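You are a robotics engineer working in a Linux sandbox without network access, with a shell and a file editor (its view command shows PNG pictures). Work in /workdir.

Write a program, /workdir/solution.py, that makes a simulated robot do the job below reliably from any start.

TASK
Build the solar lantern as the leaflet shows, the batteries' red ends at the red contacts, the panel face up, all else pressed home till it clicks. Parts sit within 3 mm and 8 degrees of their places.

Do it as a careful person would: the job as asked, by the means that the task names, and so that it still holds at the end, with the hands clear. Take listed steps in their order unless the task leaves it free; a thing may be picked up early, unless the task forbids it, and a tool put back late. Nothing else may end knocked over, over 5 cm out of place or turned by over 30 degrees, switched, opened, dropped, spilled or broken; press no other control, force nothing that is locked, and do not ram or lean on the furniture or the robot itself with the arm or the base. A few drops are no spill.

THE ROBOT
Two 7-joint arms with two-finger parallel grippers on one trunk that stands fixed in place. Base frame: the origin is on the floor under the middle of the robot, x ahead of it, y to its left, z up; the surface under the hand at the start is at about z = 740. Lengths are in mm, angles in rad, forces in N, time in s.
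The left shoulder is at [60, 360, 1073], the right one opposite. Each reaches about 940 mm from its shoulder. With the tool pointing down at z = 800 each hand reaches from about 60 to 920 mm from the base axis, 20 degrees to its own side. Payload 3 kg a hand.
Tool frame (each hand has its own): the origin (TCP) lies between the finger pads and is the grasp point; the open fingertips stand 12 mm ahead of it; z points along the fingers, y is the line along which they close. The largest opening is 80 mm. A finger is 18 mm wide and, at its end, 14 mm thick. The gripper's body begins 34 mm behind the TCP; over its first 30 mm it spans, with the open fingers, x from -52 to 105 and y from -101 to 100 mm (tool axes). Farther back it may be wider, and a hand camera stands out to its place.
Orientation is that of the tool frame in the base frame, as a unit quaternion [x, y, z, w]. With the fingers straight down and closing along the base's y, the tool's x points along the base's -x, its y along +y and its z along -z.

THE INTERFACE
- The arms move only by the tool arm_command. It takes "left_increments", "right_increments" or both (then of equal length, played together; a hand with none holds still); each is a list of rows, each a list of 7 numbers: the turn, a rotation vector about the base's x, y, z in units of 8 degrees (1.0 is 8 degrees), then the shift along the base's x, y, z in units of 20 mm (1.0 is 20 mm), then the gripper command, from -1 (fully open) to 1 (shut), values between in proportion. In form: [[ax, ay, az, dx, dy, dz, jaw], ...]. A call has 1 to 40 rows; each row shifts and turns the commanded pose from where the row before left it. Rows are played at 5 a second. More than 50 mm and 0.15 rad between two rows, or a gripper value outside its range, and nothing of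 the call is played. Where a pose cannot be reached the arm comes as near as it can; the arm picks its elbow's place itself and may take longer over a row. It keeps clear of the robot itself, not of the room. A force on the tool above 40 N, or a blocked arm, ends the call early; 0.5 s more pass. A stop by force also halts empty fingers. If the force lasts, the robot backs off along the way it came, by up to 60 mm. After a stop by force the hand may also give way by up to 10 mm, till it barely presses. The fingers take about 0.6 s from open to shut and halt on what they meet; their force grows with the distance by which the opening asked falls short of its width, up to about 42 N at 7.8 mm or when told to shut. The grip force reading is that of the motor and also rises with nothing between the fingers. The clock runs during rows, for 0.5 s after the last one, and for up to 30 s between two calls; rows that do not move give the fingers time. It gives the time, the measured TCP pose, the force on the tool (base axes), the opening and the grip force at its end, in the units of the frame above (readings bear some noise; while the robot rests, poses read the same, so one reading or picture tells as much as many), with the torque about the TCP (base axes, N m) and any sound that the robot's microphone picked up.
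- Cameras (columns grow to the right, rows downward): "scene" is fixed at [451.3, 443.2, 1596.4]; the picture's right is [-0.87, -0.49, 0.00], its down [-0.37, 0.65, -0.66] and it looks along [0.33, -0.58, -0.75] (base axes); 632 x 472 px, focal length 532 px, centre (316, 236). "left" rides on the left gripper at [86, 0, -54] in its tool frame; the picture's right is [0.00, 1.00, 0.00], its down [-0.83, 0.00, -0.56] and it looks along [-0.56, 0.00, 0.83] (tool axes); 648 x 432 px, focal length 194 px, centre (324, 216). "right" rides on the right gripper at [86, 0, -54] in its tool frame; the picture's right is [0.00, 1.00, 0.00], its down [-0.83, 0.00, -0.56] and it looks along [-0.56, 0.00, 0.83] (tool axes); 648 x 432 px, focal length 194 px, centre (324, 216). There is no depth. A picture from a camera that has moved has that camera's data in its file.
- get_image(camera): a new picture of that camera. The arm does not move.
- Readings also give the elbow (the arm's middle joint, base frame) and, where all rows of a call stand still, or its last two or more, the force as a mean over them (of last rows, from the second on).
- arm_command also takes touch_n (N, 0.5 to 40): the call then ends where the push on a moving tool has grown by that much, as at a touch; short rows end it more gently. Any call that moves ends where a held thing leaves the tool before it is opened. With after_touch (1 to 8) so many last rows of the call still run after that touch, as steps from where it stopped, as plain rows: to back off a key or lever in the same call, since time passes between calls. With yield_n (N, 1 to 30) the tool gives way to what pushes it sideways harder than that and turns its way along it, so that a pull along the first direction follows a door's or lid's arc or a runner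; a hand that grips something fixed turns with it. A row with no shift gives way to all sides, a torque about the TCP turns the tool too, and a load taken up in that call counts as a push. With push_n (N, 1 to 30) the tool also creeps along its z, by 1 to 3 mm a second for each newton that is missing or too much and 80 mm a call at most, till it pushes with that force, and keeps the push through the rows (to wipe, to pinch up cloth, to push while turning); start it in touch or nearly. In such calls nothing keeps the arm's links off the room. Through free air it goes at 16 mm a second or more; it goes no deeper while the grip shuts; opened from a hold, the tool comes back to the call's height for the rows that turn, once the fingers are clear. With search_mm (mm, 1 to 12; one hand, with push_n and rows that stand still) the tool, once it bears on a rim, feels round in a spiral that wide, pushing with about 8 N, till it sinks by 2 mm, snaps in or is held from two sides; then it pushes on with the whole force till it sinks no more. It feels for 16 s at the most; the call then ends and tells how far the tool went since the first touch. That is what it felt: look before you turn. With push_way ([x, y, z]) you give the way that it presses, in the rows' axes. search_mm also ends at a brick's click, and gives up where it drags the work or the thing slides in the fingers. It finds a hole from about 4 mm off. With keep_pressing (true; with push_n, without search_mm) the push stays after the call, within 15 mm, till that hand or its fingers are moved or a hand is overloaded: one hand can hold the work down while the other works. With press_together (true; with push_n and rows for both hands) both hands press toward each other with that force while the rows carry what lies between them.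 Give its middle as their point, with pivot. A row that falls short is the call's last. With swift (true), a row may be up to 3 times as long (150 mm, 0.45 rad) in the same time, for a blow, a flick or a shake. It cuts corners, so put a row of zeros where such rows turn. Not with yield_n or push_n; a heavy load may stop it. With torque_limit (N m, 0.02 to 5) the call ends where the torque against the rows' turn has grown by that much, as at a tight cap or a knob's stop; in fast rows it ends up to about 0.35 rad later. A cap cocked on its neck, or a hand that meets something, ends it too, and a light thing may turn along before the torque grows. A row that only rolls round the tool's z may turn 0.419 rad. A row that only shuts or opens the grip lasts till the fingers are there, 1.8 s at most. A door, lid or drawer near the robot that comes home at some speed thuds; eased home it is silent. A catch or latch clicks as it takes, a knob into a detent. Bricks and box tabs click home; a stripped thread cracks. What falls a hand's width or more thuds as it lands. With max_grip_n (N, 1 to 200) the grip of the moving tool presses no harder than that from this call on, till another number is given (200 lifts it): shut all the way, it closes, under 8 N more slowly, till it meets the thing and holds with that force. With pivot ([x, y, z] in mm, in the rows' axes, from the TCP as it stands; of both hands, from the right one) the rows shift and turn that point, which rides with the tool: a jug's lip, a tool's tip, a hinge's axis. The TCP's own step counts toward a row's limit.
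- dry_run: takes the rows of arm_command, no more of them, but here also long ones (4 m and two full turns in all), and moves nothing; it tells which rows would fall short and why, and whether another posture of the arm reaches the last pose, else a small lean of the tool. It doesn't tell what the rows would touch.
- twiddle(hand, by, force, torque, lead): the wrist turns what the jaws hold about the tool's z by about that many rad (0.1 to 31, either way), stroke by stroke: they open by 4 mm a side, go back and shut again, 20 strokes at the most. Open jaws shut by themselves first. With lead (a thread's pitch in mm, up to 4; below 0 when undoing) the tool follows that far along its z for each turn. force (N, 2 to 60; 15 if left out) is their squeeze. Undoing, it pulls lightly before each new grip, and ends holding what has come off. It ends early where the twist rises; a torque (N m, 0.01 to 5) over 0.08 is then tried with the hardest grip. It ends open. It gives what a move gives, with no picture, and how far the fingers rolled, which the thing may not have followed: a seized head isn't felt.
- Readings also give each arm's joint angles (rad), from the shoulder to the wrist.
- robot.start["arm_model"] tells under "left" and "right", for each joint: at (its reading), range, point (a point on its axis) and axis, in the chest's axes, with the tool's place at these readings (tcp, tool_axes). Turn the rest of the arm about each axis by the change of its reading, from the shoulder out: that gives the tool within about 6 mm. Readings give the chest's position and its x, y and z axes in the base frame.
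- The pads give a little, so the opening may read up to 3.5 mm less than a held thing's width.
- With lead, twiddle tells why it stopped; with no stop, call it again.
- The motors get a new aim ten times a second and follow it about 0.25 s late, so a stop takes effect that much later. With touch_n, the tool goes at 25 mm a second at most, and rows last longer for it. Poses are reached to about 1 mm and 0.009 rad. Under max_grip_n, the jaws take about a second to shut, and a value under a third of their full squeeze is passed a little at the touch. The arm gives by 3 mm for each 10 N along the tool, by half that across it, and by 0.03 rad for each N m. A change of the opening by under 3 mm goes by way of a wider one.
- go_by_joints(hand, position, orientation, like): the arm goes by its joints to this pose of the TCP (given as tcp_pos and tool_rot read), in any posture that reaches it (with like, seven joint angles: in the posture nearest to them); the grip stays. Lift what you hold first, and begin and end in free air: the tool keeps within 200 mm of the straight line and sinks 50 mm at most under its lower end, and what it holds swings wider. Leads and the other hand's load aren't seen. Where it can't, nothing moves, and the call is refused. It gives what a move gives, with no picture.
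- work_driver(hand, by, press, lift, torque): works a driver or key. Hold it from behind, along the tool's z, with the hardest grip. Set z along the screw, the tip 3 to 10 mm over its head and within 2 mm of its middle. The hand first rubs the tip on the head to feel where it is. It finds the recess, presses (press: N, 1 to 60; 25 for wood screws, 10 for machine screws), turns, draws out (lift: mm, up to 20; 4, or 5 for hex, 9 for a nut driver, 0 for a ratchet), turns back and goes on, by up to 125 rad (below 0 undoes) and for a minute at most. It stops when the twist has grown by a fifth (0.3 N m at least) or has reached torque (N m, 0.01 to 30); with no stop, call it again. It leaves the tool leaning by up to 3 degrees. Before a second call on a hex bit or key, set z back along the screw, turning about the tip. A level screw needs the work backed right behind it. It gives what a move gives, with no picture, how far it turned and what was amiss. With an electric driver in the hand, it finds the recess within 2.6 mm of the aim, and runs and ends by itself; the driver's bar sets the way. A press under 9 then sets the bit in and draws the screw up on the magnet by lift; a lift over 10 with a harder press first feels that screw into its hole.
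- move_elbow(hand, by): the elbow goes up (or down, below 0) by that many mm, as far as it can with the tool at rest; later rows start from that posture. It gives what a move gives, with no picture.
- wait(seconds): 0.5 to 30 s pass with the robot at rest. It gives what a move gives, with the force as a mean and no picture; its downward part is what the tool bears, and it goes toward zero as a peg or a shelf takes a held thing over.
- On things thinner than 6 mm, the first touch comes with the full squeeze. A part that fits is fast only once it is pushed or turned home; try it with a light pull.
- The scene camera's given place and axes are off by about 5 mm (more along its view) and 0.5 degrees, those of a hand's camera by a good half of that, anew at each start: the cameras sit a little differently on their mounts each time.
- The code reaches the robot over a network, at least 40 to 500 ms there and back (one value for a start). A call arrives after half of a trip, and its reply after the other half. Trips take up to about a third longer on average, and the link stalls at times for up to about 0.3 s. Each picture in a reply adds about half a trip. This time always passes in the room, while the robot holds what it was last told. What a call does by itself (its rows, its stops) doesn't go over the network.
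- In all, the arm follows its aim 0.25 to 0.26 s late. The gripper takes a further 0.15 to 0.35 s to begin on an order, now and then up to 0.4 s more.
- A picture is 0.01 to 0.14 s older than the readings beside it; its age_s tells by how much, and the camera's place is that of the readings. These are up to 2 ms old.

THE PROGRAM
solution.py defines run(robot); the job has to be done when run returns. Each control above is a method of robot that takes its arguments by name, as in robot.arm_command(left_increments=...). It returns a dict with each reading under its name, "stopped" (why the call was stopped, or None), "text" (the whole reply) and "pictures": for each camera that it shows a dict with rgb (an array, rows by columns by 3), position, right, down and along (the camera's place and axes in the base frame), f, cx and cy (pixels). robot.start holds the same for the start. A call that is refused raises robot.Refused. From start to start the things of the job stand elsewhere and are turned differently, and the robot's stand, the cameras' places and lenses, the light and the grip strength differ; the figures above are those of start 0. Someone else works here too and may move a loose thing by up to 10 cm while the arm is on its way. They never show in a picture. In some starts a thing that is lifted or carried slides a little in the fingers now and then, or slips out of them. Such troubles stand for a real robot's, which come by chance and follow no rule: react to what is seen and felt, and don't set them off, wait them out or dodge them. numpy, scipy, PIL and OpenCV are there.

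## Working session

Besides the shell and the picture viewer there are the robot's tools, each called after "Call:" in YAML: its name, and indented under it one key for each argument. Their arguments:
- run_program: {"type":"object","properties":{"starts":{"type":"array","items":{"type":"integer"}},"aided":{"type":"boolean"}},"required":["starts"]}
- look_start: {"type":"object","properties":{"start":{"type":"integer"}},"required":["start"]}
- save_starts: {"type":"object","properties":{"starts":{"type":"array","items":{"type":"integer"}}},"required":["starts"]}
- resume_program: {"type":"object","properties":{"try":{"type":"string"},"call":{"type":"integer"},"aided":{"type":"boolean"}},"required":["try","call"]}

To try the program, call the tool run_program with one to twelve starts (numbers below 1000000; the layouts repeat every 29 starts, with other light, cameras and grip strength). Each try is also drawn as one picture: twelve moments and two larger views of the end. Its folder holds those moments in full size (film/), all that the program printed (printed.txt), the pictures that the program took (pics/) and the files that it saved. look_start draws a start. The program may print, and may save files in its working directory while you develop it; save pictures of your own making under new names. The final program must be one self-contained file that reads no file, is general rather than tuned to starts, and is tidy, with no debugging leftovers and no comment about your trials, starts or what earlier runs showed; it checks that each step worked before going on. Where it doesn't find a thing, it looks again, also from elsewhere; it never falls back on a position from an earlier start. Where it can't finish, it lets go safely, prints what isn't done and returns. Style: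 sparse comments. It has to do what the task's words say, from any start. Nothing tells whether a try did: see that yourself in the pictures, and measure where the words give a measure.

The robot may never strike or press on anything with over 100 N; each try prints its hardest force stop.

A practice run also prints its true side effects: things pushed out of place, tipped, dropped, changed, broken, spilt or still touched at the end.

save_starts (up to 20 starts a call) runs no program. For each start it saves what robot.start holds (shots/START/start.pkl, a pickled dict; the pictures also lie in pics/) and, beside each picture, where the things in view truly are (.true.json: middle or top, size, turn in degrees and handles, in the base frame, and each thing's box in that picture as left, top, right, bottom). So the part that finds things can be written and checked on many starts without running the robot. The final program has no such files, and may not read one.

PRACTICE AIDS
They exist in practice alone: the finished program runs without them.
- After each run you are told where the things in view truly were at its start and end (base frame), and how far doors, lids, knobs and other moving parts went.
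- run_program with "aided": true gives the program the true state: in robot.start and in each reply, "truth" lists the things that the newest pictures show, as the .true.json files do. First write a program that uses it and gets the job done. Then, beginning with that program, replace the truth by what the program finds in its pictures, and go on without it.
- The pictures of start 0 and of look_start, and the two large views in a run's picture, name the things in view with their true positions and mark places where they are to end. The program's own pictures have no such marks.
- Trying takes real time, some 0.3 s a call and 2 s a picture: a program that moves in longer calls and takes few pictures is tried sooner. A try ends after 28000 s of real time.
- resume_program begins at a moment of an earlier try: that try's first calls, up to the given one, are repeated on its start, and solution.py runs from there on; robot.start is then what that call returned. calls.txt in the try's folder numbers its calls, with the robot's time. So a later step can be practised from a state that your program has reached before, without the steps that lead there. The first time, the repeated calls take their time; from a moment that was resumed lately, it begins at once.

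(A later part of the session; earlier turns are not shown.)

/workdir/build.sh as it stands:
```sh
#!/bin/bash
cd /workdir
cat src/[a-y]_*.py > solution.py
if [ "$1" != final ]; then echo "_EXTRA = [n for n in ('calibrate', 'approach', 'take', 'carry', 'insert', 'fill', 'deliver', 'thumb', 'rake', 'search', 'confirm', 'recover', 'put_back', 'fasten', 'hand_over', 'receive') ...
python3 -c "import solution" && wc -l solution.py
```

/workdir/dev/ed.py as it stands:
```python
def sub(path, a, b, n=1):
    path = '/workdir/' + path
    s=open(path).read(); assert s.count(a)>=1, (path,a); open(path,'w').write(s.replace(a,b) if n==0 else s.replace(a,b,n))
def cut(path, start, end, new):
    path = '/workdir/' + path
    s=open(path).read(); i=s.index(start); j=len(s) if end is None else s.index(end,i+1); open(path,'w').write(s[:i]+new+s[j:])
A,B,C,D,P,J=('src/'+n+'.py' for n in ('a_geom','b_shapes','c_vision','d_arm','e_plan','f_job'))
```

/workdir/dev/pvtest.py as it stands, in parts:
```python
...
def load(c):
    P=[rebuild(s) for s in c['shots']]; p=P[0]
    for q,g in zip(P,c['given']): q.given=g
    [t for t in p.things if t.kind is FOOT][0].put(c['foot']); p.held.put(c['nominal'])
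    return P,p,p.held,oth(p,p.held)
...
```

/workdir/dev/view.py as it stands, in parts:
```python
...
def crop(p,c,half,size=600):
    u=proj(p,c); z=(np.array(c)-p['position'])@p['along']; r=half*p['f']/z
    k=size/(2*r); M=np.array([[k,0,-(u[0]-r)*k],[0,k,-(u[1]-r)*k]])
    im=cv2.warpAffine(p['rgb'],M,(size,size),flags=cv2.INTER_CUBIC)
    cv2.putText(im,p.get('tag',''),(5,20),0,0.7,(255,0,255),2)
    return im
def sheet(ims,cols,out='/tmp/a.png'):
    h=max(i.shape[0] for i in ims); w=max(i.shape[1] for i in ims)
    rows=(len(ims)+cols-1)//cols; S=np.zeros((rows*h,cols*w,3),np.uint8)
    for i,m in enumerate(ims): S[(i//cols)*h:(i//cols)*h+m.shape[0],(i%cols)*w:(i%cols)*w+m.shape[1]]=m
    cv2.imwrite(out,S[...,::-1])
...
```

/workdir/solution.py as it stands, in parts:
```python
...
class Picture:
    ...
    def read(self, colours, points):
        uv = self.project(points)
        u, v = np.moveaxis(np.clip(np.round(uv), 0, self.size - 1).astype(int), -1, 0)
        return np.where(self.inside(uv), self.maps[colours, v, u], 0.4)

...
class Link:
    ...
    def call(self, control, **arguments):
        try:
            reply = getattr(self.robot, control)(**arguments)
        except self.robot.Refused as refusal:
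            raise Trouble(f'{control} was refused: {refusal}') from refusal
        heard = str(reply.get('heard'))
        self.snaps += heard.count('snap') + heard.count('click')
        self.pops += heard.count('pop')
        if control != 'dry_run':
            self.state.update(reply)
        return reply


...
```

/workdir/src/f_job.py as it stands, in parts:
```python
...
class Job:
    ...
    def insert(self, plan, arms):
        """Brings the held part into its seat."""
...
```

```bash
cd /workdir && cat > /tmp/e.py <<'EOF'
exec(open('/workdir/dev/ed.py').read())
sub(D,'''        self.pops += heard.count('pop')
''','''        self.pops += heard.count('pop')
        if 'pop' in heard:
            print('a joint popped open; it will be pressed home again')
''')
EOF
python3 /tmp/e.py; ./build.sh final; awk 'length>120' solution.py; python3 -m pyflakes solution.py 2>&1 | head; grep -n -E "open\(|pickle|truth|_dbg|import |print\(" solution.py; python3 - <<'EOF'
import ast,re,collections
s=open('/workdir/solution.py').read(); t=ast.parse(s)
words=collections.Counter(re.findall(r'[A-Za-z_]\w*',s))
for n in ast.walk(t):
    if isinstance(n,(ast.FunctionDef,ast.ClassDef)) and words[n.name]<2: print('unused',n.name)
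    if isinstance(n,ast.Name) and isinstance(n.ctx,ast.Store) and words[n.id]<2: print('unused var',n.id)
    if isinstance(n,ast.Attribute) and isinstance(n.ctx,ast.Store) and words[n.attr]<2: print('unused attr',n.attr)
for f in ast.walk(t):
    if isinstance(f,ast.FunctionDef):
        st={n.id for n in ast.walk(f) if isinstance(n,ast.Name) and isinstance(n.ctx,ast.Store)}|{a.arg for a in f.args.args}
        ld={n.id for n in ast.walk(f) if isinstance(n,ast.Name) and isinstance(n.ctx,ast.Load)}
        if st-ld-{'_','self'}: print(f.name,st-ld-{'_','self'})
EOF
grep -n "#" solution.py | grep -v -- "----"; rm -rf /tmp/src_050; cp -r src /tmp/src_050; md5sum solution.py
```

```text
1887 solution.py
python3.13: No module named pyflakes
6:import itertools
8:import cv2
9:import numpy as np
10:from scipy.spatial.transform import Rotation
864:            print('a joint popped open; it will be pressed home again')
1849:                print(f'{mishap}; trying again')
1874:                print(f'Not done: clearing the {arm.hand} hand ({trouble})')
1886:        print(f'Not done: {", ".join(kind.name for kind, _ in job.steps) or "pressing home"} ({trouble})')
unused __add__
unused __getitem__
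410:        colour[(colour == BLUE) & (unit(rays)[:, 2] > -0.35)] = ANY  # glass mirrors the room at a low angle
584:    # The panel's many parallel lines are easily taken for each other, so a far match needs more proof.
721:            sure -= 0.5  # its back looks just like the lantern's green
925:        # The arm comes to rest a little beside its aim, at random; the aim is known from the mean.
1288:        # The nearest post comes last: its seat is the easiest to fill with a post that has fallen.
1742:        self.measure(plan, arms, least=7 if part.kind is PANEL else 0)  # up here the panel is seen edge on
c2d6999d0e7e26cb07359db82dd70ee6  solution.py
```

Call:
run_program:
  starts: [73,74,75,76,77,78,79,80,81,82,83,84]
  aided: false

```text
start 73: the program ran to its end; ended at 724 s after 427 calls; force stops 0; side effects: none; picture: runs/050_start73/film.png
truly, at the start (base frame, mm): lantern foot middle [744.0, -66.0, 756.0], turned -86.0 degrees; lantern solar panel middle [627.0, 32.0, 756.0], turned -88.0 degrees; red-ended battery middle [623.0, 136.0, 753.0], turned 2.0 degrees; red-ended battery middle [625.0, 91.0, 753.0], turned 2.0 degrees; lamp unit middle [804.0, 51.0, 774.0], turned -90.0 degrees; opal shade middle [827.0, 181.0, 776.0], turned -124.0 degrees; corner post middle [840.0, -177.0, 804.0], turned -104.0 degrees; corner post middle [830.0, -216.0, 804.0], turned -104.0 degrees; corner post middle [820.0, -255.0, 804.0], turned -104.0 degrees; corner post middle [810.0, -294.0, 804.0], turned -104.0 degrees; lantern roof middle [645.0, -209.0, 754.0], turned -91.0 degrees; panel frame middle [637.0, -378.0, 748.0], turned -115.0 degrees; parts rest middle [625.0, 76.0, 747.0], turned -88.0 degrees; post holder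 middle [825.0, -235.0, 752.0], turned -104.0 degrees
truly, at the end (base frame, mm): lantern foot middle [745.0, -67.0, 756.0], turned -86.0 degrees; lantern solar panel middle [744.0, -67.0, 872.0], turned -86.0 degrees; lamp unit middle [745.0, -67.0, 790.0], turned -86.0 degrees; opal shade middle [745.0, -67.0, 818.0], turned -86.0 degrees; corner post middle [700.0, -28.0, 803.0], turned -117.0 degrees; corner post middle [706.0, -112.0, 803.0], turned -101.0 degrees; corner post middle [784.0, -22.0, 803.0], turned -86.0 degrees; corner post middle [789.0, -106.0, 803.0], turned -86.0 degrees; lantern roof middle [745.0, -67.0, 861.0], turned -86.0 degrees; panel frame middle [745.0, -67.0, 869.0], turned -86.0 degrees
a joint popped open; it will be pressed home again

start 74: the program ran to its end; ended at 604 s after 380 calls; force stops 0; side effects: none; picture: runs/050_start74/film.png
truly, at the start (base frame, mm): lantern foot middle [741.0, -109.0, 756.0], turned -82.0 degrees; lantern solar panel middle [690.0, 124.0, 756.0], turned -55.0 degrees; red-ended battery middle [630.0, 210.0, 753.0], turned 35.0 degrees; red-ended battery middle [656.0, 173.0, 753.0], turned 35.0 degrees; lamp unit middle [799.0, 64.0, 774.0], turned -82.0 degrees; opal shade middle [833.0, 226.0, 776.0], turned -117.0 degrees; corner post middle [843.0, -177.0, 804.0], turned -85.0 degrees; corner post middle [847.0, -217.0, 804.0], turned -85.0 degrees; corner post middle [850.0, -257.0, 804.0], turned -85.0 degrees; corner post middle [853.0, -297.0, 804.0], turned -85.0 degrees; lantern roof middle [736.0, -268.0, 754.0], turned -103.0 degrees; panel frame middle [804.0, -447.0, 748.0], turned -67.0 degrees; parts rest middle [665.0, 160.0, 747.0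], turned -55.0 degrees
truly, at the end (base frame, mm): lantern foot middle [741.0, -108.0, 756.0], turned -81.0 degrees; lantern solar panel middle [741.0, -108.0, 872.0], turned -81.0 degrees; lamp unit middle [741.0, -108.0, 790.0], turned -82.0 degrees; opal shade middle [741.0, -108.0, 818.0], turned -81.0 degrees; corner post middle [693.0, -73.0, 803.0], turned -96.0 degrees; corner post middle [705.0, -156.0, 803.0], turned -81.0 degrees; corner post middle [776.0, -60.0, 803.0], turned -66.0 degrees; corner post middle [788.0, -143.0, 803.0], turned -126.0 degrees; lantern roof middle [741.0, -108.0, 861.0], turned -81.0 degrees; panel frame middle [741.0, -108.0, 869.0], turned -81.0 degrees; parts rest middle [665.0, 160.0, 747.0], turned -55.0 degrees

start 75: the program ran to its end; ended at 705 s after 393 calls; force stops 0; side effects: none; picture: runs/050_start75/film.png
truly, at the start (base frame, mm): lantern foot middle [772.0, -75.0, 756.0], turned -73.0 degrees; lantern solar panel middle [629.0, -27.0, 756.0], turned -98.0 degrees; red-ended battery middle [644.0, 76.0, 753.0], turned -8.0 degrees; red-ended battery middle [637.0, 31.0, 753.0], turned -8.0 degrees; lamp unit middle [756.0, 42.0, 774.0], turned -95.0 degrees; opal shade middle [684.0, 158.0, 776.0], turned -93.0 degrees; corner post middle [848.0, -196.0, 804.0], turned -106.0 degrees; corner post middle [837.0, -234.0, 804.0], turned -106.0 degrees; corner post middle [826.0, -273.0, 804.0], turned -106.0 degrees; corner post middle [815.0, -311.0, 804.0], turned -106.0 degrees; lantern roof middle [675.0, -219.0, 754.0], turned -88.0 degrees; panel frame middle [688.0, -336.0, 748.0], turned -112.0 degrees; parts rest middle [635.0, 16.0, 747.0], turned -98.0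 degrees
truly, at the end (base frame, mm): lantern foot middle [771.0, -75.0, 756.0], turned -73.0 degrees; lantern solar panel middle [772.0, -75.0, 872.0], turned -73.0 degrees; lamp unit middle [771.0, -75.0, 790.0], turned -73.0 degrees; opal shade middle [771.0, -75.0, 818.0], turned -73.0 degrees; corner post middle [719.0, -46.0, 803.0], turned -118.0 degrees; corner post middle [743.0, -127.0, 803.0], turned -88.0 degrees; corner post middle [799.0, -22.0, 803.0], turned -103.0 degrees; corner post middle [824.0, -103.0, 803.0], turned -118.0 degrees; lantern roof middle [771.0, -75.0, 861.0], turned -73.0 degrees; panel frame middle [771.0, -75.0, 869.0], turned -73.0 degrees

start 76: the program ran to its end; ended at 553 s after 374 calls; force stops 0; side effects: none; picture: runs/050_start76/film.png
truly, at the start (base frame, mm): lantern foot middle [708.0, -76.0, 756.0], turned -64.0 degrees; lantern solar panel middle [601.0, 92.0, 756.0], turned -106.0 degrees; red-ended battery middle [630.0, 192.0, 753.0], turned -16.0 degrees; red-ended battery middle [617.0, 148.0, 753.0], turned -16.0 degrees; lamp unit middle [768.0, 118.0, 774.0], turned -110.0 degrees; opal shade middle [859.0, 226.0, 776.0], turned -81.0 degrees; corner post middle [845.0, -213.0, 804.0], turned -91.0 degrees; corner post middle [844.0, -253.0, 804.0], turned -91.0 degrees; corner post middle [844.0, -293.0, 804.0], turned -91.0 degrees; corner post middle [843.0, -333.0, 804.0], turned -91.0 degrees; lantern roof middle [704.0, -282.0, 754.0], turned -115.0 degrees; panel frame middle [707.0, -428.0, 748.0], turned -114.0 degrees; parts rest middle [613.0, 134.0, 747.0], turned -106.0 degrees
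truly, at the end (base frame, mm): lantern foot middle [710.0, -75.0, 756.0], turned -64.0 degrees; lantern solar panel middle [710.0, -75.0, 872.0], turned -64.0 degrees; lamp unit middle [710.0, -75.0, 790.0], turned -154.0 degrees; opal shade middle [710.0, -75.0, 818.0], turned -155.0 degrees; corner post middle [654.0, -55.0, 803.0], turned -80.0 degrees; corner post middle [690.0, -131.0, 803.0], turned -79.0 degrees; corner post middle [729.0, -19.0, 803.0], turned -50.0 degrees; corner post middle [766.0, -95.0, 803.0], turned -110.0 degrees; lantern roof middle [710.0, -75.0, 861.0], turned -64.0 degrees; panel frame middle [710.0, -75.0, 869.0], turned -64.0 degrees; parts rest middle [613.0, 135.0, 747.0], turned -106.0 degrees

start 77: the program ran to its end; ended at 632 s after 371 calls; force stops 0; side effects: none; picture: runs/050_start77/film.png
truly, at the start (base frame, mm): lantern foot middle [774.0, -89.0, 756.0], turned -86.0 degrees; lantern solar panel middle [603.0, -34.0, 756.0], turned -100.0 degrees; red-ended battery middle [621.0, 68.0, 753.0], turned -10.0 degrees; red-ended battery middle [613.0, 24.0, 753.0], turned -10.0 degrees; lamp unit middle [815.0, 96.0, 774.0], turned -76.0 degrees; opal shade middle [693.0, 175.0, 776.0], turned -89.0 degrees; corner post middle [859.0, -235.0, 804.0], turned -100.0 degrees; corner post middle [852.0, -274.0, 804.0], turned -100.0 degrees; corner post middle [845.0, -313.0, 804.0], turned -100.0 degrees; corner post middle [838.0, -353.0, 804.0], turned -100.0 degrees; lantern roof middle [729.0, -288.0, 754.0], turned -77.0 degrees; panel frame middle [734.0, -426.0, 748.0], turned -124.0 degrees; parts rest middle [610.0, 9.0, 747.0], turned -100.0 degrees
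truly, at the end (base frame, mm): lantern foot middle [773.0, -88.0, 756.0], turned -86.0 degrees; lantern solar panel middle [773.0, -88.0, 872.0], turned -86.0 degrees; lamp unit middle [773.0, -88.0, 790.0], turned -85.0 degrees; opal shade middle [773.0, -88.0, 818.0], turned -86.0 degrees; corner post middle [728.0, -50.0, 803.0], turned -101.0 degrees; corner post middle [734.0, -133.0, 803.0], turned -86.0 degrees; corner post middle [812.0, -43.0, 803.0], turned -101.0 degrees; corner post middle [818.0, -127.0, 803.0], turned -116.0 degrees; lantern roof middle [773.0, -88.0, 861.0], turned -86.0 degrees; panel frame middle [773.0, -88.0, 869.0], turned -85.0 degrees

start 78: the program ran to its end; ended at 574 s after 363 calls; force stops 0; side effects: none; picture: runs/050_start78/film.png
truly, at the start (base frame, mm): lantern foot middle [775.0, -73.0, 756.0], turned -90.0 degrees; lantern solar panel middle [632.0, 41.0, 756.0], turned -95.0 degrees; red-ended battery middle [641.0, 145.0, 753.0], turned -5.0 degrees; red-ended battery middle [637.0, 100.0, 753.0], turned -5.0 degrees; lamp unit middle [800.0, 43.0, 774.0], turned -87.0 degrees; opal shade middle [815.0, 169.0, 776.0], turned -114.0 degrees; corner post middle [859.0, -264.0, 804.0], turned -121.0 degrees; corner post middle [839.0, -298.0, 804.0], turned -121.0 degrees; corner post middle [818.0, -332.0, 804.0], turned -121.0 degrees; corner post middle [798.0, -367.0, 804.0], turned -121.0 degrees; lantern roof middle [670.0, -288.0, 754.0], turned -95.0 degrees; panel frame middle [686.0, -408.0, 748.0], turned -98.0 degrees; parts rest middle [636.0, 85.0, 747.0], turned -95.0 degrees; post holder middle [828.0, -315.0, 752.0], turned -121.0 degrees; leaflet middle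 [1023.0, 18.0, 873.0], turned -85.0 degrees
truly, at the end (base frame, mm): lantern foot middle [775.0, -72.0, 756.0], turned -90.0 degrees; lantern solar panel middle [775.0, -73.0, 872.0], turned -91.0 degrees; lamp unit middle [775.0, -72.0, 790.0], turned -91.0 degrees; opal shade middle [775.0, -72.0, 818.0], turned -90.0 degrees; corner post middle [733.0, -114.0, 803.0], turned -105.0 degrees; corner post middle [733.0, -30.0, 803.0], turned -121.0 degrees; corner post middle [817.0, -115.0, 803.0], turned -120.0 degrees; corner post middle [817.0, -31.0, 803.0], turned -106.0 degrees; lantern roof middle [775.0, -72.0, 861.0], turned -91.0 degrees; panel frame middle [775.0, -72.0, 869.0], turned -91.0 degrees

start 79: the program ran to its end; ended at 726 s after 393 calls; force stops 0; side effects: none; picture: runs/050_start79/film.png
truly, at the start (base frame, mm): lantern foot middle [715.0, -88.0, 756.0], turned -84.0 degrees; lantern solar panel middle [691.0, 46.0, 756.0], turned -66.0 degrees; red-ended battery middle [648.0, 141.0, 753.0], turned 24.0 degrees; red-ended battery middle [667.0, 99.0, 753.0], turned 24.0 degrees; lamp unit middle [852.0, -25.0, 774.0], turned -77.0 degrees; opal shade middle [895.0, 87.0, 776.0], turned -67.0 degrees; corner post middle [824.0, -258.0, 804.0], turned -95.0 degrees; corner post middle [820.0, -298.0, 804.0], turned -95.0 degrees; corner post middle [817.0, -338.0, 804.0], turned -95.0 degrees; corner post middle [814.0, -378.0, 804.0], turned -95.0 degrees; lantern roof middle [672.0, -223.0, 754.0], turned -82.0 degrees; panel frame middle [632.0, -366.0, 748.0], turned -89.0 degrees; parts rest middle [673.0, 86.0, 747.0], turned -66.0 degrees; post holder middle [819.0, -318.0, 752.0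], turned -95.0 degrees
truly, at the end (base frame, mm): lantern foot middle [717.0, -87.0, 756.0], turned -85.0 degrees; lantern solar panel middle [717.0, -87.0, 872.0], turned -86.0 degrees; lamp unit middle [717.0, -87.0, 790.0], turned -85.0 degrees; opal shade middle [717.0, -87.0, 818.0], turned -86.0 degrees; corner post middle [671.0, -49.0, 803.0], turned -85.0 degrees; corner post middle [678.0, -132.0, 803.0], turned -85.0 degrees; corner post middle [755.0, -42.0, 803.0], turned -101.0 degrees; corner post middle [762.0, -125.0, 803.0], turned -85.0 degrees; lantern roof middle [717.0, -87.0, 861.0], turned -85.0 degrees; panel frame middle [717.0, -87.0, 869.0], turned -85.0 degrees
the shade is not seen in its seat; trying again

start 80: the program ran to its end; ended at 796 s after 392 calls; force stops 0; side effects: none; picture: runs/050_start80/film.png
truly, at the start (base frame, mm): lantern foot middle [744.0, -78.0, 756.0], turned -110.0 degrees; lantern solar panel middle [649.0, 105.0, 756.0], turned -92.0 degrees; red-ended battery middle [652.0, 209.0, 753.0], turned -2.0 degrees; red-ended battery middle [651.0, 164.0, 753.0], turned -2.0 degrees; lamp unit middle [757.0, 94.0, 774.0], turned -118.0 degrees; opal shade middle [787.0, 189.0, 776.0], turned -98.0 degrees; corner post middle [840.0, -289.0, 804.0], turned -104.0 degrees; corner post middle [830.0, -328.0, 804.0], turned -104.0 degrees; corner post middle [821.0, -367.0, 804.0], turned -104.0 degrees; corner post middle [811.0, -406.0, 804.0], turned -104.0 degrees; lantern roof middle [650.0, -281.0, 754.0], turned -96.0 degrees; panel frame middle [730.0, -396.0, 748.0], turned -87.0 degrees; parts rest middle [651.0, 149.0, 747.0], turned -92.0 degrees; post holder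 middle [826.0, -348.0, 752.0], turned -104.0 degrees
truly, at the end (base frame, mm): lantern foot middle [745.0, -78.0, 756.0], turned -110.0 degrees; lantern solar panel middle [745.0, -78.0, 872.0], turned -110.0 degrees; lamp unit middle [745.0, -78.0, 790.0], turned -110.0 degrees; opal shade middle [745.0, -78.0, 818.0], turned -110.0 degrees; corner post middle [691.0, -103.0, 803.0], turned -80.0 degrees; corner post middle [720.0, -24.0, 803.0], turned -107.0 degrees; corner post middle [770.0, -131.0, 803.0], turned -95.0 degrees; corner post middle [799.0, -53.0, 803.0], turned -96.0 degrees; lantern roof middle [745.0, -78.0, 861.0], turned -110.0 degrees; panel frame middle [745.0, -78.0, 869.0], turned -20.0 degrees; parts rest middle [651.0, 147.0, 747.0], turned -92.0 degrees
a joint popped open; it will be pressed home again

start 81: the program ran to its end; ended at 995 s after 476 calls; force stops 0; side effects: none; picture: runs/050_start81/film.png
truly, at the start (base frame, mm): lantern foot middle [752.0, -66.0, 756.0], turned -107.0 degrees; lantern solar panel middle [694.0, 115.0, 756.0], turned -67.0 degrees; red-ended battery middle [654.0, 211.0, 753.0], turned 23.0 degrees; red-ended battery middle [671.0, 169.0, 753.0], turned 23.0 degrees; lamp unit middle [820.0, 59.0, 774.0], turned -93.0 degrees; opal shade middle [827.0, 173.0, 776.0], turned -113.0 degrees; corner post middle [826.0, -292.0, 804.0], turned -98.0 degrees; corner post middle [820.0, -332.0, 804.0], turned -98.0 degrees; corner post middle [814.0, -371.0, 804.0], turned -98.0 degrees; corner post middle [809.0, -411.0, 804.0], turned -98.0 degrees; lantern roof middle [612.0, -231.0, 754.0], turned -83.0 degrees; panel frame middle [698.0, -389.0, 748.0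], turned -86.0 degrees; parts rest middle [677.0, 155.0, 747.0], turned -67.0 degrees
truly, at the end (base frame, mm): lantern foot middle [753.0, -67.0, 756.0], turned -107.0 degrees; lantern solar panel middle [753.0, -67.0, 872.0], turned -106.0 degrees; lamp unit middle [753.0, -67.0, 790.0], turned -107.0 degrees; opal shade middle [753.0, -67.0, 818.0], turned -107.0 degrees; corner post middle [700.0, -95.0, 803.0], turned -77.0 degrees; corner post middle [725.0, -15.0, 803.0], turned -77.0 degrees; corner post middle [781.0, -119.0, 803.0], turned -92.0 degrees; corner post middle [805.0, -39.0, 803.0], turned -92.0 degrees; lantern roof middle [753.0, -67.0, 861.0], turned -107.0 degrees; panel frame middle [753.0, -67.0, 869.0], turned -17.0 degrees
the battery slipped out; trying again

start 82: the program ran to its end; ended at 1415 s after 645 calls; force stops 0; side effects: none; picture: runs/050_start82/film.png
truly, at the start (base frame, mm): lantern foot middle [736.0, -105.0, 756.0], turned -73.0 degrees; lantern solar panel middle [621.0, 34.0, 756.0], turned -76.0 degrees; red-ended battery middle [596.0, 135.0, 753.0], turned 14.0 degrees; red-ended battery middle [607.0, 91.0, 753.0], turned 14.0 degrees; lamp unit middle [823.0, 39.0, 774.0], turned -108.0 degrees; opal shade middle [800.0, 151.0, 776.0], turned -86.0 degrees; corner post middle [811.0, -256.0, 804.0], turned -96.0 degrees; corner post middle [808.0, -295.0, 804.0], turned -96.0 degrees; corner post middle [804.0, -335.0, 804.0], turned -96.0 degrees; corner post middle [800.0, -375.0, 804.0], turned -96.0 degrees; lantern roof middle [630.0, -273.0, 754.0], turned -55.0 degrees; panel frame middle [699.0, -429.0, 748.0], turned -61.0 degrees; parts rest middle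 [611.0, 77.0, 747.0], turned -76.0 degrees
truly, at the end (base frame, mm): lantern foot middle [710.0, -89.0, 756.0], turned -61.0 degrees; lantern solar panel middle [735.0, -104.0, 888.0], turned -71.0 degrees; lamp unit middle [710.0, -89.0, 790.0], turned -151.0 degrees; opal shade middle [701.0, -70.0, 831.0], turned -100.0 degrees; corner post middle [653.0, -73.0, 803.0], turned -61.0 degrees; corner post middle [694.0, -146.0, 803.0], turned -60.0 degrees; corner post middle [768.0, -105.0, 803.0], turned -60.0 degrees; lantern roof middle [696.0, -61.0, 872.0], turned -100.0 degrees; panel frame middle [699.0, -429.0, 748.0], turned -61.0 degrees
the solar panel is not seen in its seat; trying again
a joint popped open; it will be pressed home again
cannot find the foot; trying again
cannot find the foot; trying again
no way to bring the solar panel to its place; trying again
no way to bring the solar panel to its place; trying again
no way to bring the solar panel to its place; trying again
Not done: solar panel, panel frame (no way to bring the solar panel to its place)

start 83: the program ran to its end; ended at 628 s after 375 calls; force stops 0; side effects: none; picture: runs/050_start83/film.png
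truly, at the start (base frame, mm): lantern foot middle [725.0, -82.0, 756.0], turned -92.0 degrees; lantern solar panel middle [660.0, 60.0, 756.0], turned -57.0 degrees; red-ended battery middle [604.0, 148.0, 753.0], turned 33.0 degrees; red-ended battery middle [628.0, 110.0, 753.0], turned 33.0 degrees; lamp unit middle [799.0, 73.0, 774.0], turned -83.0 degrees; opal shade middle [836.0, 218.0, 776.0], turned -63.0 degrees; corner post middle [789.0, -240.0, 804.0], turned -85.0 degrees; corner post middle [793.0, -280.0, 804.0], turned -85.0 degrees; corner post middle [797.0, -320.0, 804.0], turned -85.0 degrees; corner post middle [800.0, -360.0, 804.0], turned -85.0 degrees; lantern roof middle [660.0, -273.0, 754.0], turned -90.0 degrees; panel frame middle [685.0, -380.0, 748.0], turned -102.0 degrees; post holder middle [795.0, -300.0, 752.0], turned -85.0 degrees; parts rest middle [636.0, 97.0, 747.0], turned -57.0 degrees
truly, at the end (base frame, mm): lantern foot middle [726.0, -82.0, 756.0], turned -92.0 degrees; lantern solar panel middle [725.0, -82.0, 872.0], turned 88.0 degrees; lamp unit middle [726.0, -82.0, 790.0], turned -91.0 degrees; opal shade middle [726.0, -82.0, 818.0], turned -92.0 degrees; corner post middle [767.0, -125.0, 803.0], turned -77.0 degrees; corner post middle [685.0, -38.0, 803.0], turned -62.0 degrees; corner post middle [683.0, -122.0, 803.0], turned -62.0 degrees; corner post middle [769.0, -41.0, 803.0], turned -77.0 degrees; lantern roof middle [726.0, -82.0, 861.0], turned -92.0 degrees; panel frame middle [726.0, -82.0, 869.0], turned -92.0 degrees

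start 84: the program ran to its end; ended at 587 s after 375 calls; force stops 0; side effects: none; picture: runs/050_start84/film.png
truly, at the start (base frame, mm): lantern foot middle [742.0, -57.0, 756.0], turned -101.0 degrees; lantern solar panel middle [648.0, 101.0, 756.0], turned -91.0 degrees; red-ended battery middle [649.0, 205.0, 753.0], turned -1.0 degrees; red-ended battery middle [648.0, 160.0, 753.0], turned -1.0 degrees; lamp unit middle [782.0, 70.0, 774.0], turned -71.0 degrees; opal shade middle [845.0, 193.0, 776.0], turned -90.0 degrees; corner post middle [786.0, -245.0, 804.0], turned -77.0 degrees; corner post middle [795.0, -284.0, 804.0], turned -77.0 degrees; corner post middle [804.0, -323.0, 804.0], turned -77.0 degrees; corner post middle [814.0, -362.0, 804.0], turned -77.0 degrees; lantern roof middle [646.0, -256.0, 754.0], turned -93.0 degrees; panel frame middle [668.0, -381.0, 748.0], turned -63.0 degrees; parts rest middle [648.0, 145.0, 747.0], turned -91.0 degrees; post holder middle [800.0, -304.0, 752.0], turned -77.0 degrees
truly, at the end (base frame, mm): lantern foot middle [742.0, -57.0, 756.0], turned -101.0 degrees; lantern solar panel middle [742.0, -57.0, 872.0], turned -101.0 degrees; lamp unit middle [742.0, -57.0, 790.0], turned -101.0 degrees; opal shade middle [742.0, -57.0, 818.0], turned -101.0 degrees; corner post middle [791.0, -24.0, 803.0], turned -41.0 degrees; corner post middle [709.0, -8.0, 803.0], turned -56.0 degrees; corner post middle [692.0, -90.0, 803.0], turned -56.0 degrees; corner post middle [775.0, -106.0, 803.0], turned -56.0 degrees; lantern roof middle [742.0, -57.0, 861.0], turned -101.0 degrees; panel frame middle [742.0, -57.0, 869.0], turned -11.0 degrees; parts rest middle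 [648.0, 144.0, 747.0], turned -91.0 degrees
a joint popped open; it will be pressed home again
```

View /workdir/runs/050_start82/film.png

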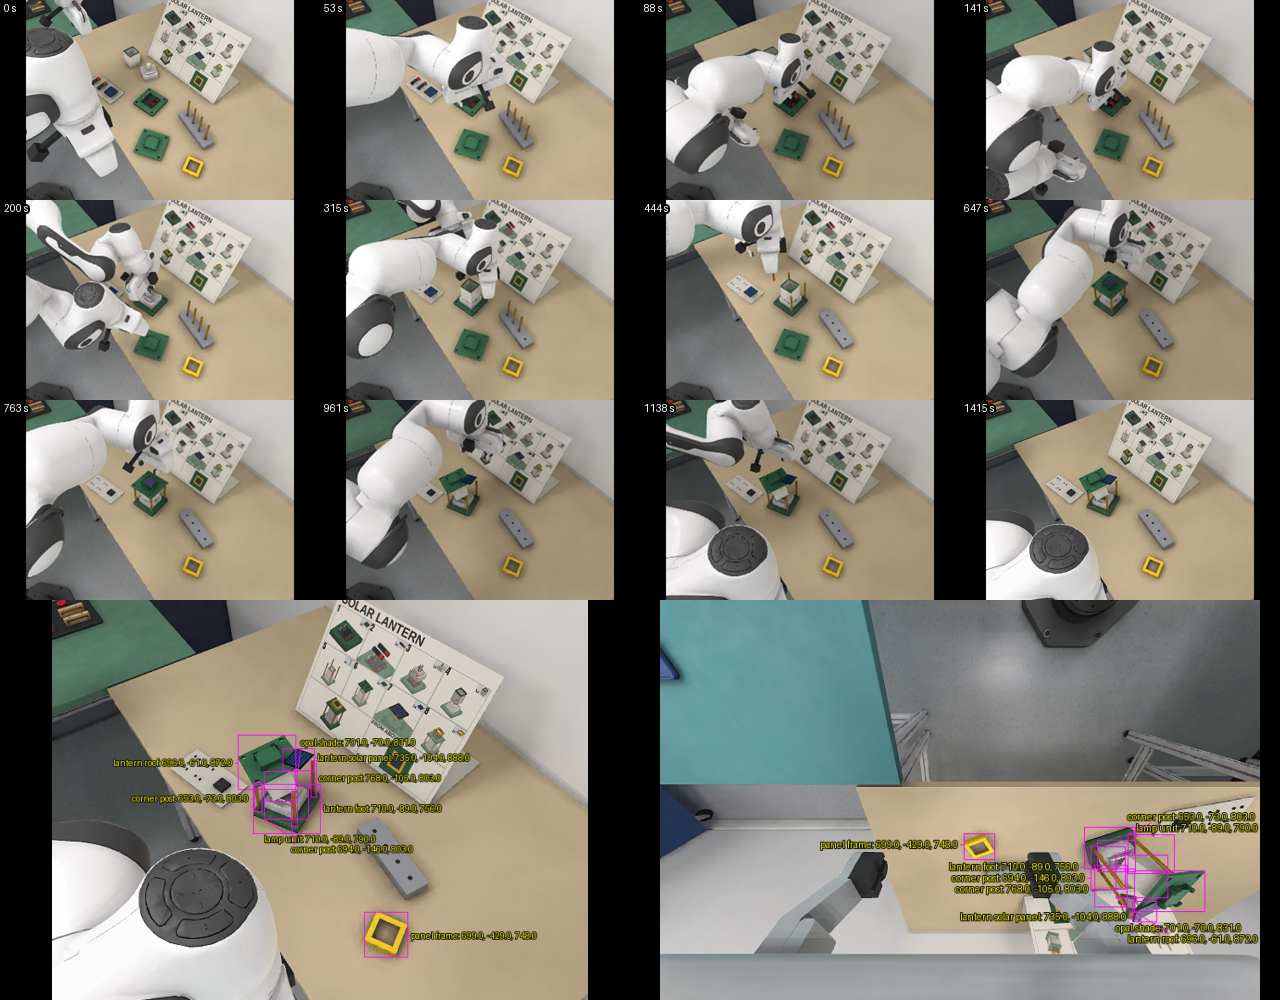

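```bash
cd /workdir/runs/050_start82 && ls; ls pics | wc -l; ls pics | tail -150 | grep png | tr '\n' ' '; cat pics/$(ls pics | grep json | tail -1); sed -n '300,520p' calls.txt | awk '{printf "%s:%s:%s ", $1,$2,substr($4,1,3)}'
```

```text
calls.txt
film
film.png
pics
printed.txt
solution.py
334
401_right.png 406_right.png 409_right.png 412_right.png 415_right.png 428_right.png 431_right.png 434_right.png 437_right.png 442_right.png 445_right.png 448_right.png 451_right.png 456_right.png 458_right.png 466_right.png 468_right.png 470_right.png 472_right.png 476_right.png 478_right.png 480_right.png 482_right.png 496_right.png 499_right.png 502_right.png 505_right.png 513_left.png 516_left.png 520_left.png 523_left.png 528_right.png 531_right.png 534_right.png 537_right.png 544_left.png 547_left.png 550_left.png 553_left.png 559_right.png 563_left.png 567_right.png 571_left.png 575_right.png 580_left.png 585_right.png 589_right.png 592_right.png 595_right.png 601_left.png 604_left.png 607_left.png 610_left.png 617_right.png 620_right.png 623_right.png 626_right.png 630_right.png 634_left.png 638_right.png 642_left.png 646_right.png 650_left.png 657_right.png 662_left.png 666_right.png 670_left.png 674_right.png 678_left.png 685_right.png 689_left.png 693_right.png 697_left.png 701_right.png 705_left.png {"position": [475.7, 55.4, 1074.0], "right": [0.1734, 0.9848, -0.0019], "down": [0.82, -0.1434, 0.554], "along": [0.5455, -0.0976, -0.8324], "f": 194.1, "cx": 324.0, "cy": 216.0, "age_s": 0.03}300:513.6:arm 301:517.2:arm 302:518.8:arm 303:520.6:arm 304:522.2:arm 305:523.8:arm 306:525.4:arm 307:526.9:arm 308:528.6:arm 309:530.5:arm 310:533.4:arm 311:533.7:dry 312:538.4:arm 313:538.5:get 314:540.5:arm 315:540.8:get 316:542.0:arm 317:544.0:arm 318:545.5:arm 319:547.3:arm 320:549.0:arm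 321:551.9:arm 322:552.0:get 323:552.5:dry 324:557.3:arm 325:557.5:dry 326:557.7:get 327:558.0:get 328:560.4:arm 329:560.6:get 330:560.9:get 331:563.1:arm 332:565.6:arm 333:566.9:arm 334:568.9:arm 335:569.1:get 336:569.4:get 337:570.5:arm 338:571.7:arm 339:571.8:dry 340:576.9:arm 341:577.0:dry 342:582.3:arm 343:582.6:dry 344:586.9:arm 345:587.1:get 346:587.4:dry 347:591.1:arm 348:591.2:get 349:591.5:dry 350:595.6:arm 351:595.8:get 352:596.0:dry 353:600.5:arm 354:600.7:get 355:601.7:dry 356:610.5:arm 357:613.4:arm 358:613.6:get 359:613.9:dry 360:619.3:arm 361:619.5:get 362:619.8:dry 363:625.3:arm 364:625.5:get 365:625.8:dry 366:629.1:arm 367:629.2:get 368:647.0:dry 369:655.7:arm 370:657.4:arm 371:666.0:arm 372:674.7:arm 373:683.6:arm 374:692.3:arm 375:695.0:arm 376:695.4:dry 377:696.8:arm 378:697.0:get 379:697.2:dry 380:700.9:arm 381:701.1:get 382:701.4:dry 383:705.5:arm 384:705.7:get 385:706.0:dry 386:710.4:arm 387:710.8:get 388:711.6:dry 389:720.3:arm 390:723.1:arm 391:723.3:get 392:723.6:dry 393:729.0:arm 394:729.2:get 395:729.5:dry 396:735.0:arm 397:735.2:get 398:735.4:dry 399:738.7:arm 400:738.9:get 401:754.5:dry 402:763.2:arm 403:764.1:arm 404:764.2:get 405:765.4:arm 406:765.6:get 407:766.8:arm 408:768.9:arm 409:770.4:arm 410:771.9:arm 411:773.8:arm 412:775.4:arm 413:776.3:arm 414:776.5:get 415:782.3:arm 416:782.5:get 417:788.7:arm 418:788.9:get 419:797.2:arm 420:797.3:get 421:803.2:arm 422:806.3:arm 423:806.4:get 424:811.6:arm 425:811.8:get 426:817.5:arm 427:817.6:get 428:825.6:arm 429:825.8:get 430:831.2:arm 431:834.1:arm 432:835.4:arm 433:837.6:arm 434:839.2:arm 435:841.3:arm 436:842.1:arm 437:843.4:arm 438:843.6:dry 439:847.8:arm 440:848.2:dry 441:852.5:arm 442:852.7:get 443:852.9:dry 444:856.6:arm 445:856.8:get 446:857.0:dry 447:861.1:arm 448:861.2:get 449:861.5:dry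 450:866.0:arm 451:866.2:get 452:866.8:dry 453:875.5:arm 454:877.2:arm 455:879.8:go_ 456:880.1:dry 457:888.8:arm 458:891.1:arm 459:891.3:get 460:891.5:dry 461:895.4:arm 462:895.6:get 463:895.9:dry 464:899.2:arm 465:899.3:get 466:899.6:dry 467:904.7:arm 468:904.9:get 469:919.7:dry 470:924.5:arm 471:924.9:dry 472:929.3:arm 473:929.5:get 474:929.8:dry 475:935.2:arm 476:935.4:get 477:935.7:dry 478:941.2:arm 479:941.3:get 480:941.6:dry 481:944.9:arm 482:945.0:get 483:960.5:dry 484:969.2:arm 485:970.7:arm 486:971.0:dry 487:977.0:arm 488:977.2:get 489:977.5:dry 490:980.4:arm 491:980.5:get 492:980.8:dry 493:984.9:arm 494:985.1:get 495:985.4:dry 496:987.7:arm 497:987.8:get 498:1002.4:dry 499:1007.3:arm 500:1009.7:go_ 501:1013.9:arm 502:1014.1:get 503:1014.4:dry 504:1018.7:arm 505:1021.9:arm 506:1022.1:get 507:1022.4:dry 508:1025.6:arm 509:1028.5:arm 510:1028.7:get 511:1029.0:dry 512:1031.9:arm 513:1036.1:arm 514:1036.3:get 515:1036.6:dry 516:1040.9:arm 517:1044.6:arm 518:1044.8:get 519:1045.1:dry 520:1048.8:arm 
```

```bash
cd /workdir/runs/050_start82 && cat > /tmp/pp.py <<'EOF'
import sys,json,glob,cv2,numpy as np
sys.path.insert(0,'/workdir/dev'); from view import *
run,a,b=sys.argv[1],int(sys.argv[2]),int(sys.argv[3]); c=eval(sys.argv[4]); half=float(sys.argv[5]); size=int(sys.argv[6]) if len(sys.argv)>6 else 320
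F=sorted(glob.glob(f'/workdir/runs/{run}/pics/*.png'))
F=[f for f in F if not f.split('/')[-1].startswith('000')]
calls=[int(l.split()[0]) for l in open(f'/workdir/runs/{run}/calls.txt') if 'get_image' in l]
ims=[]
for f,n in zip(F,calls):
    if a<=n<=b:
        p={k:np.array(v) for k,v in json.load(open(f[:-3]+'json')).items()}; p['rgb']=cv2.imread(f)[...,::-1].copy(); p['tag']=f"{n} {f.split('/')[-1][:-4]}"
        ims.append(crop(p,c,half,size))
print(len(F),len(calls)); sheet(ims,1920//size,'/tmp/v.png')
EOF
python3 /tmp/pp.py 050_start82 320 470 "(736,-105,880)" 60
```

```text
164 164
```

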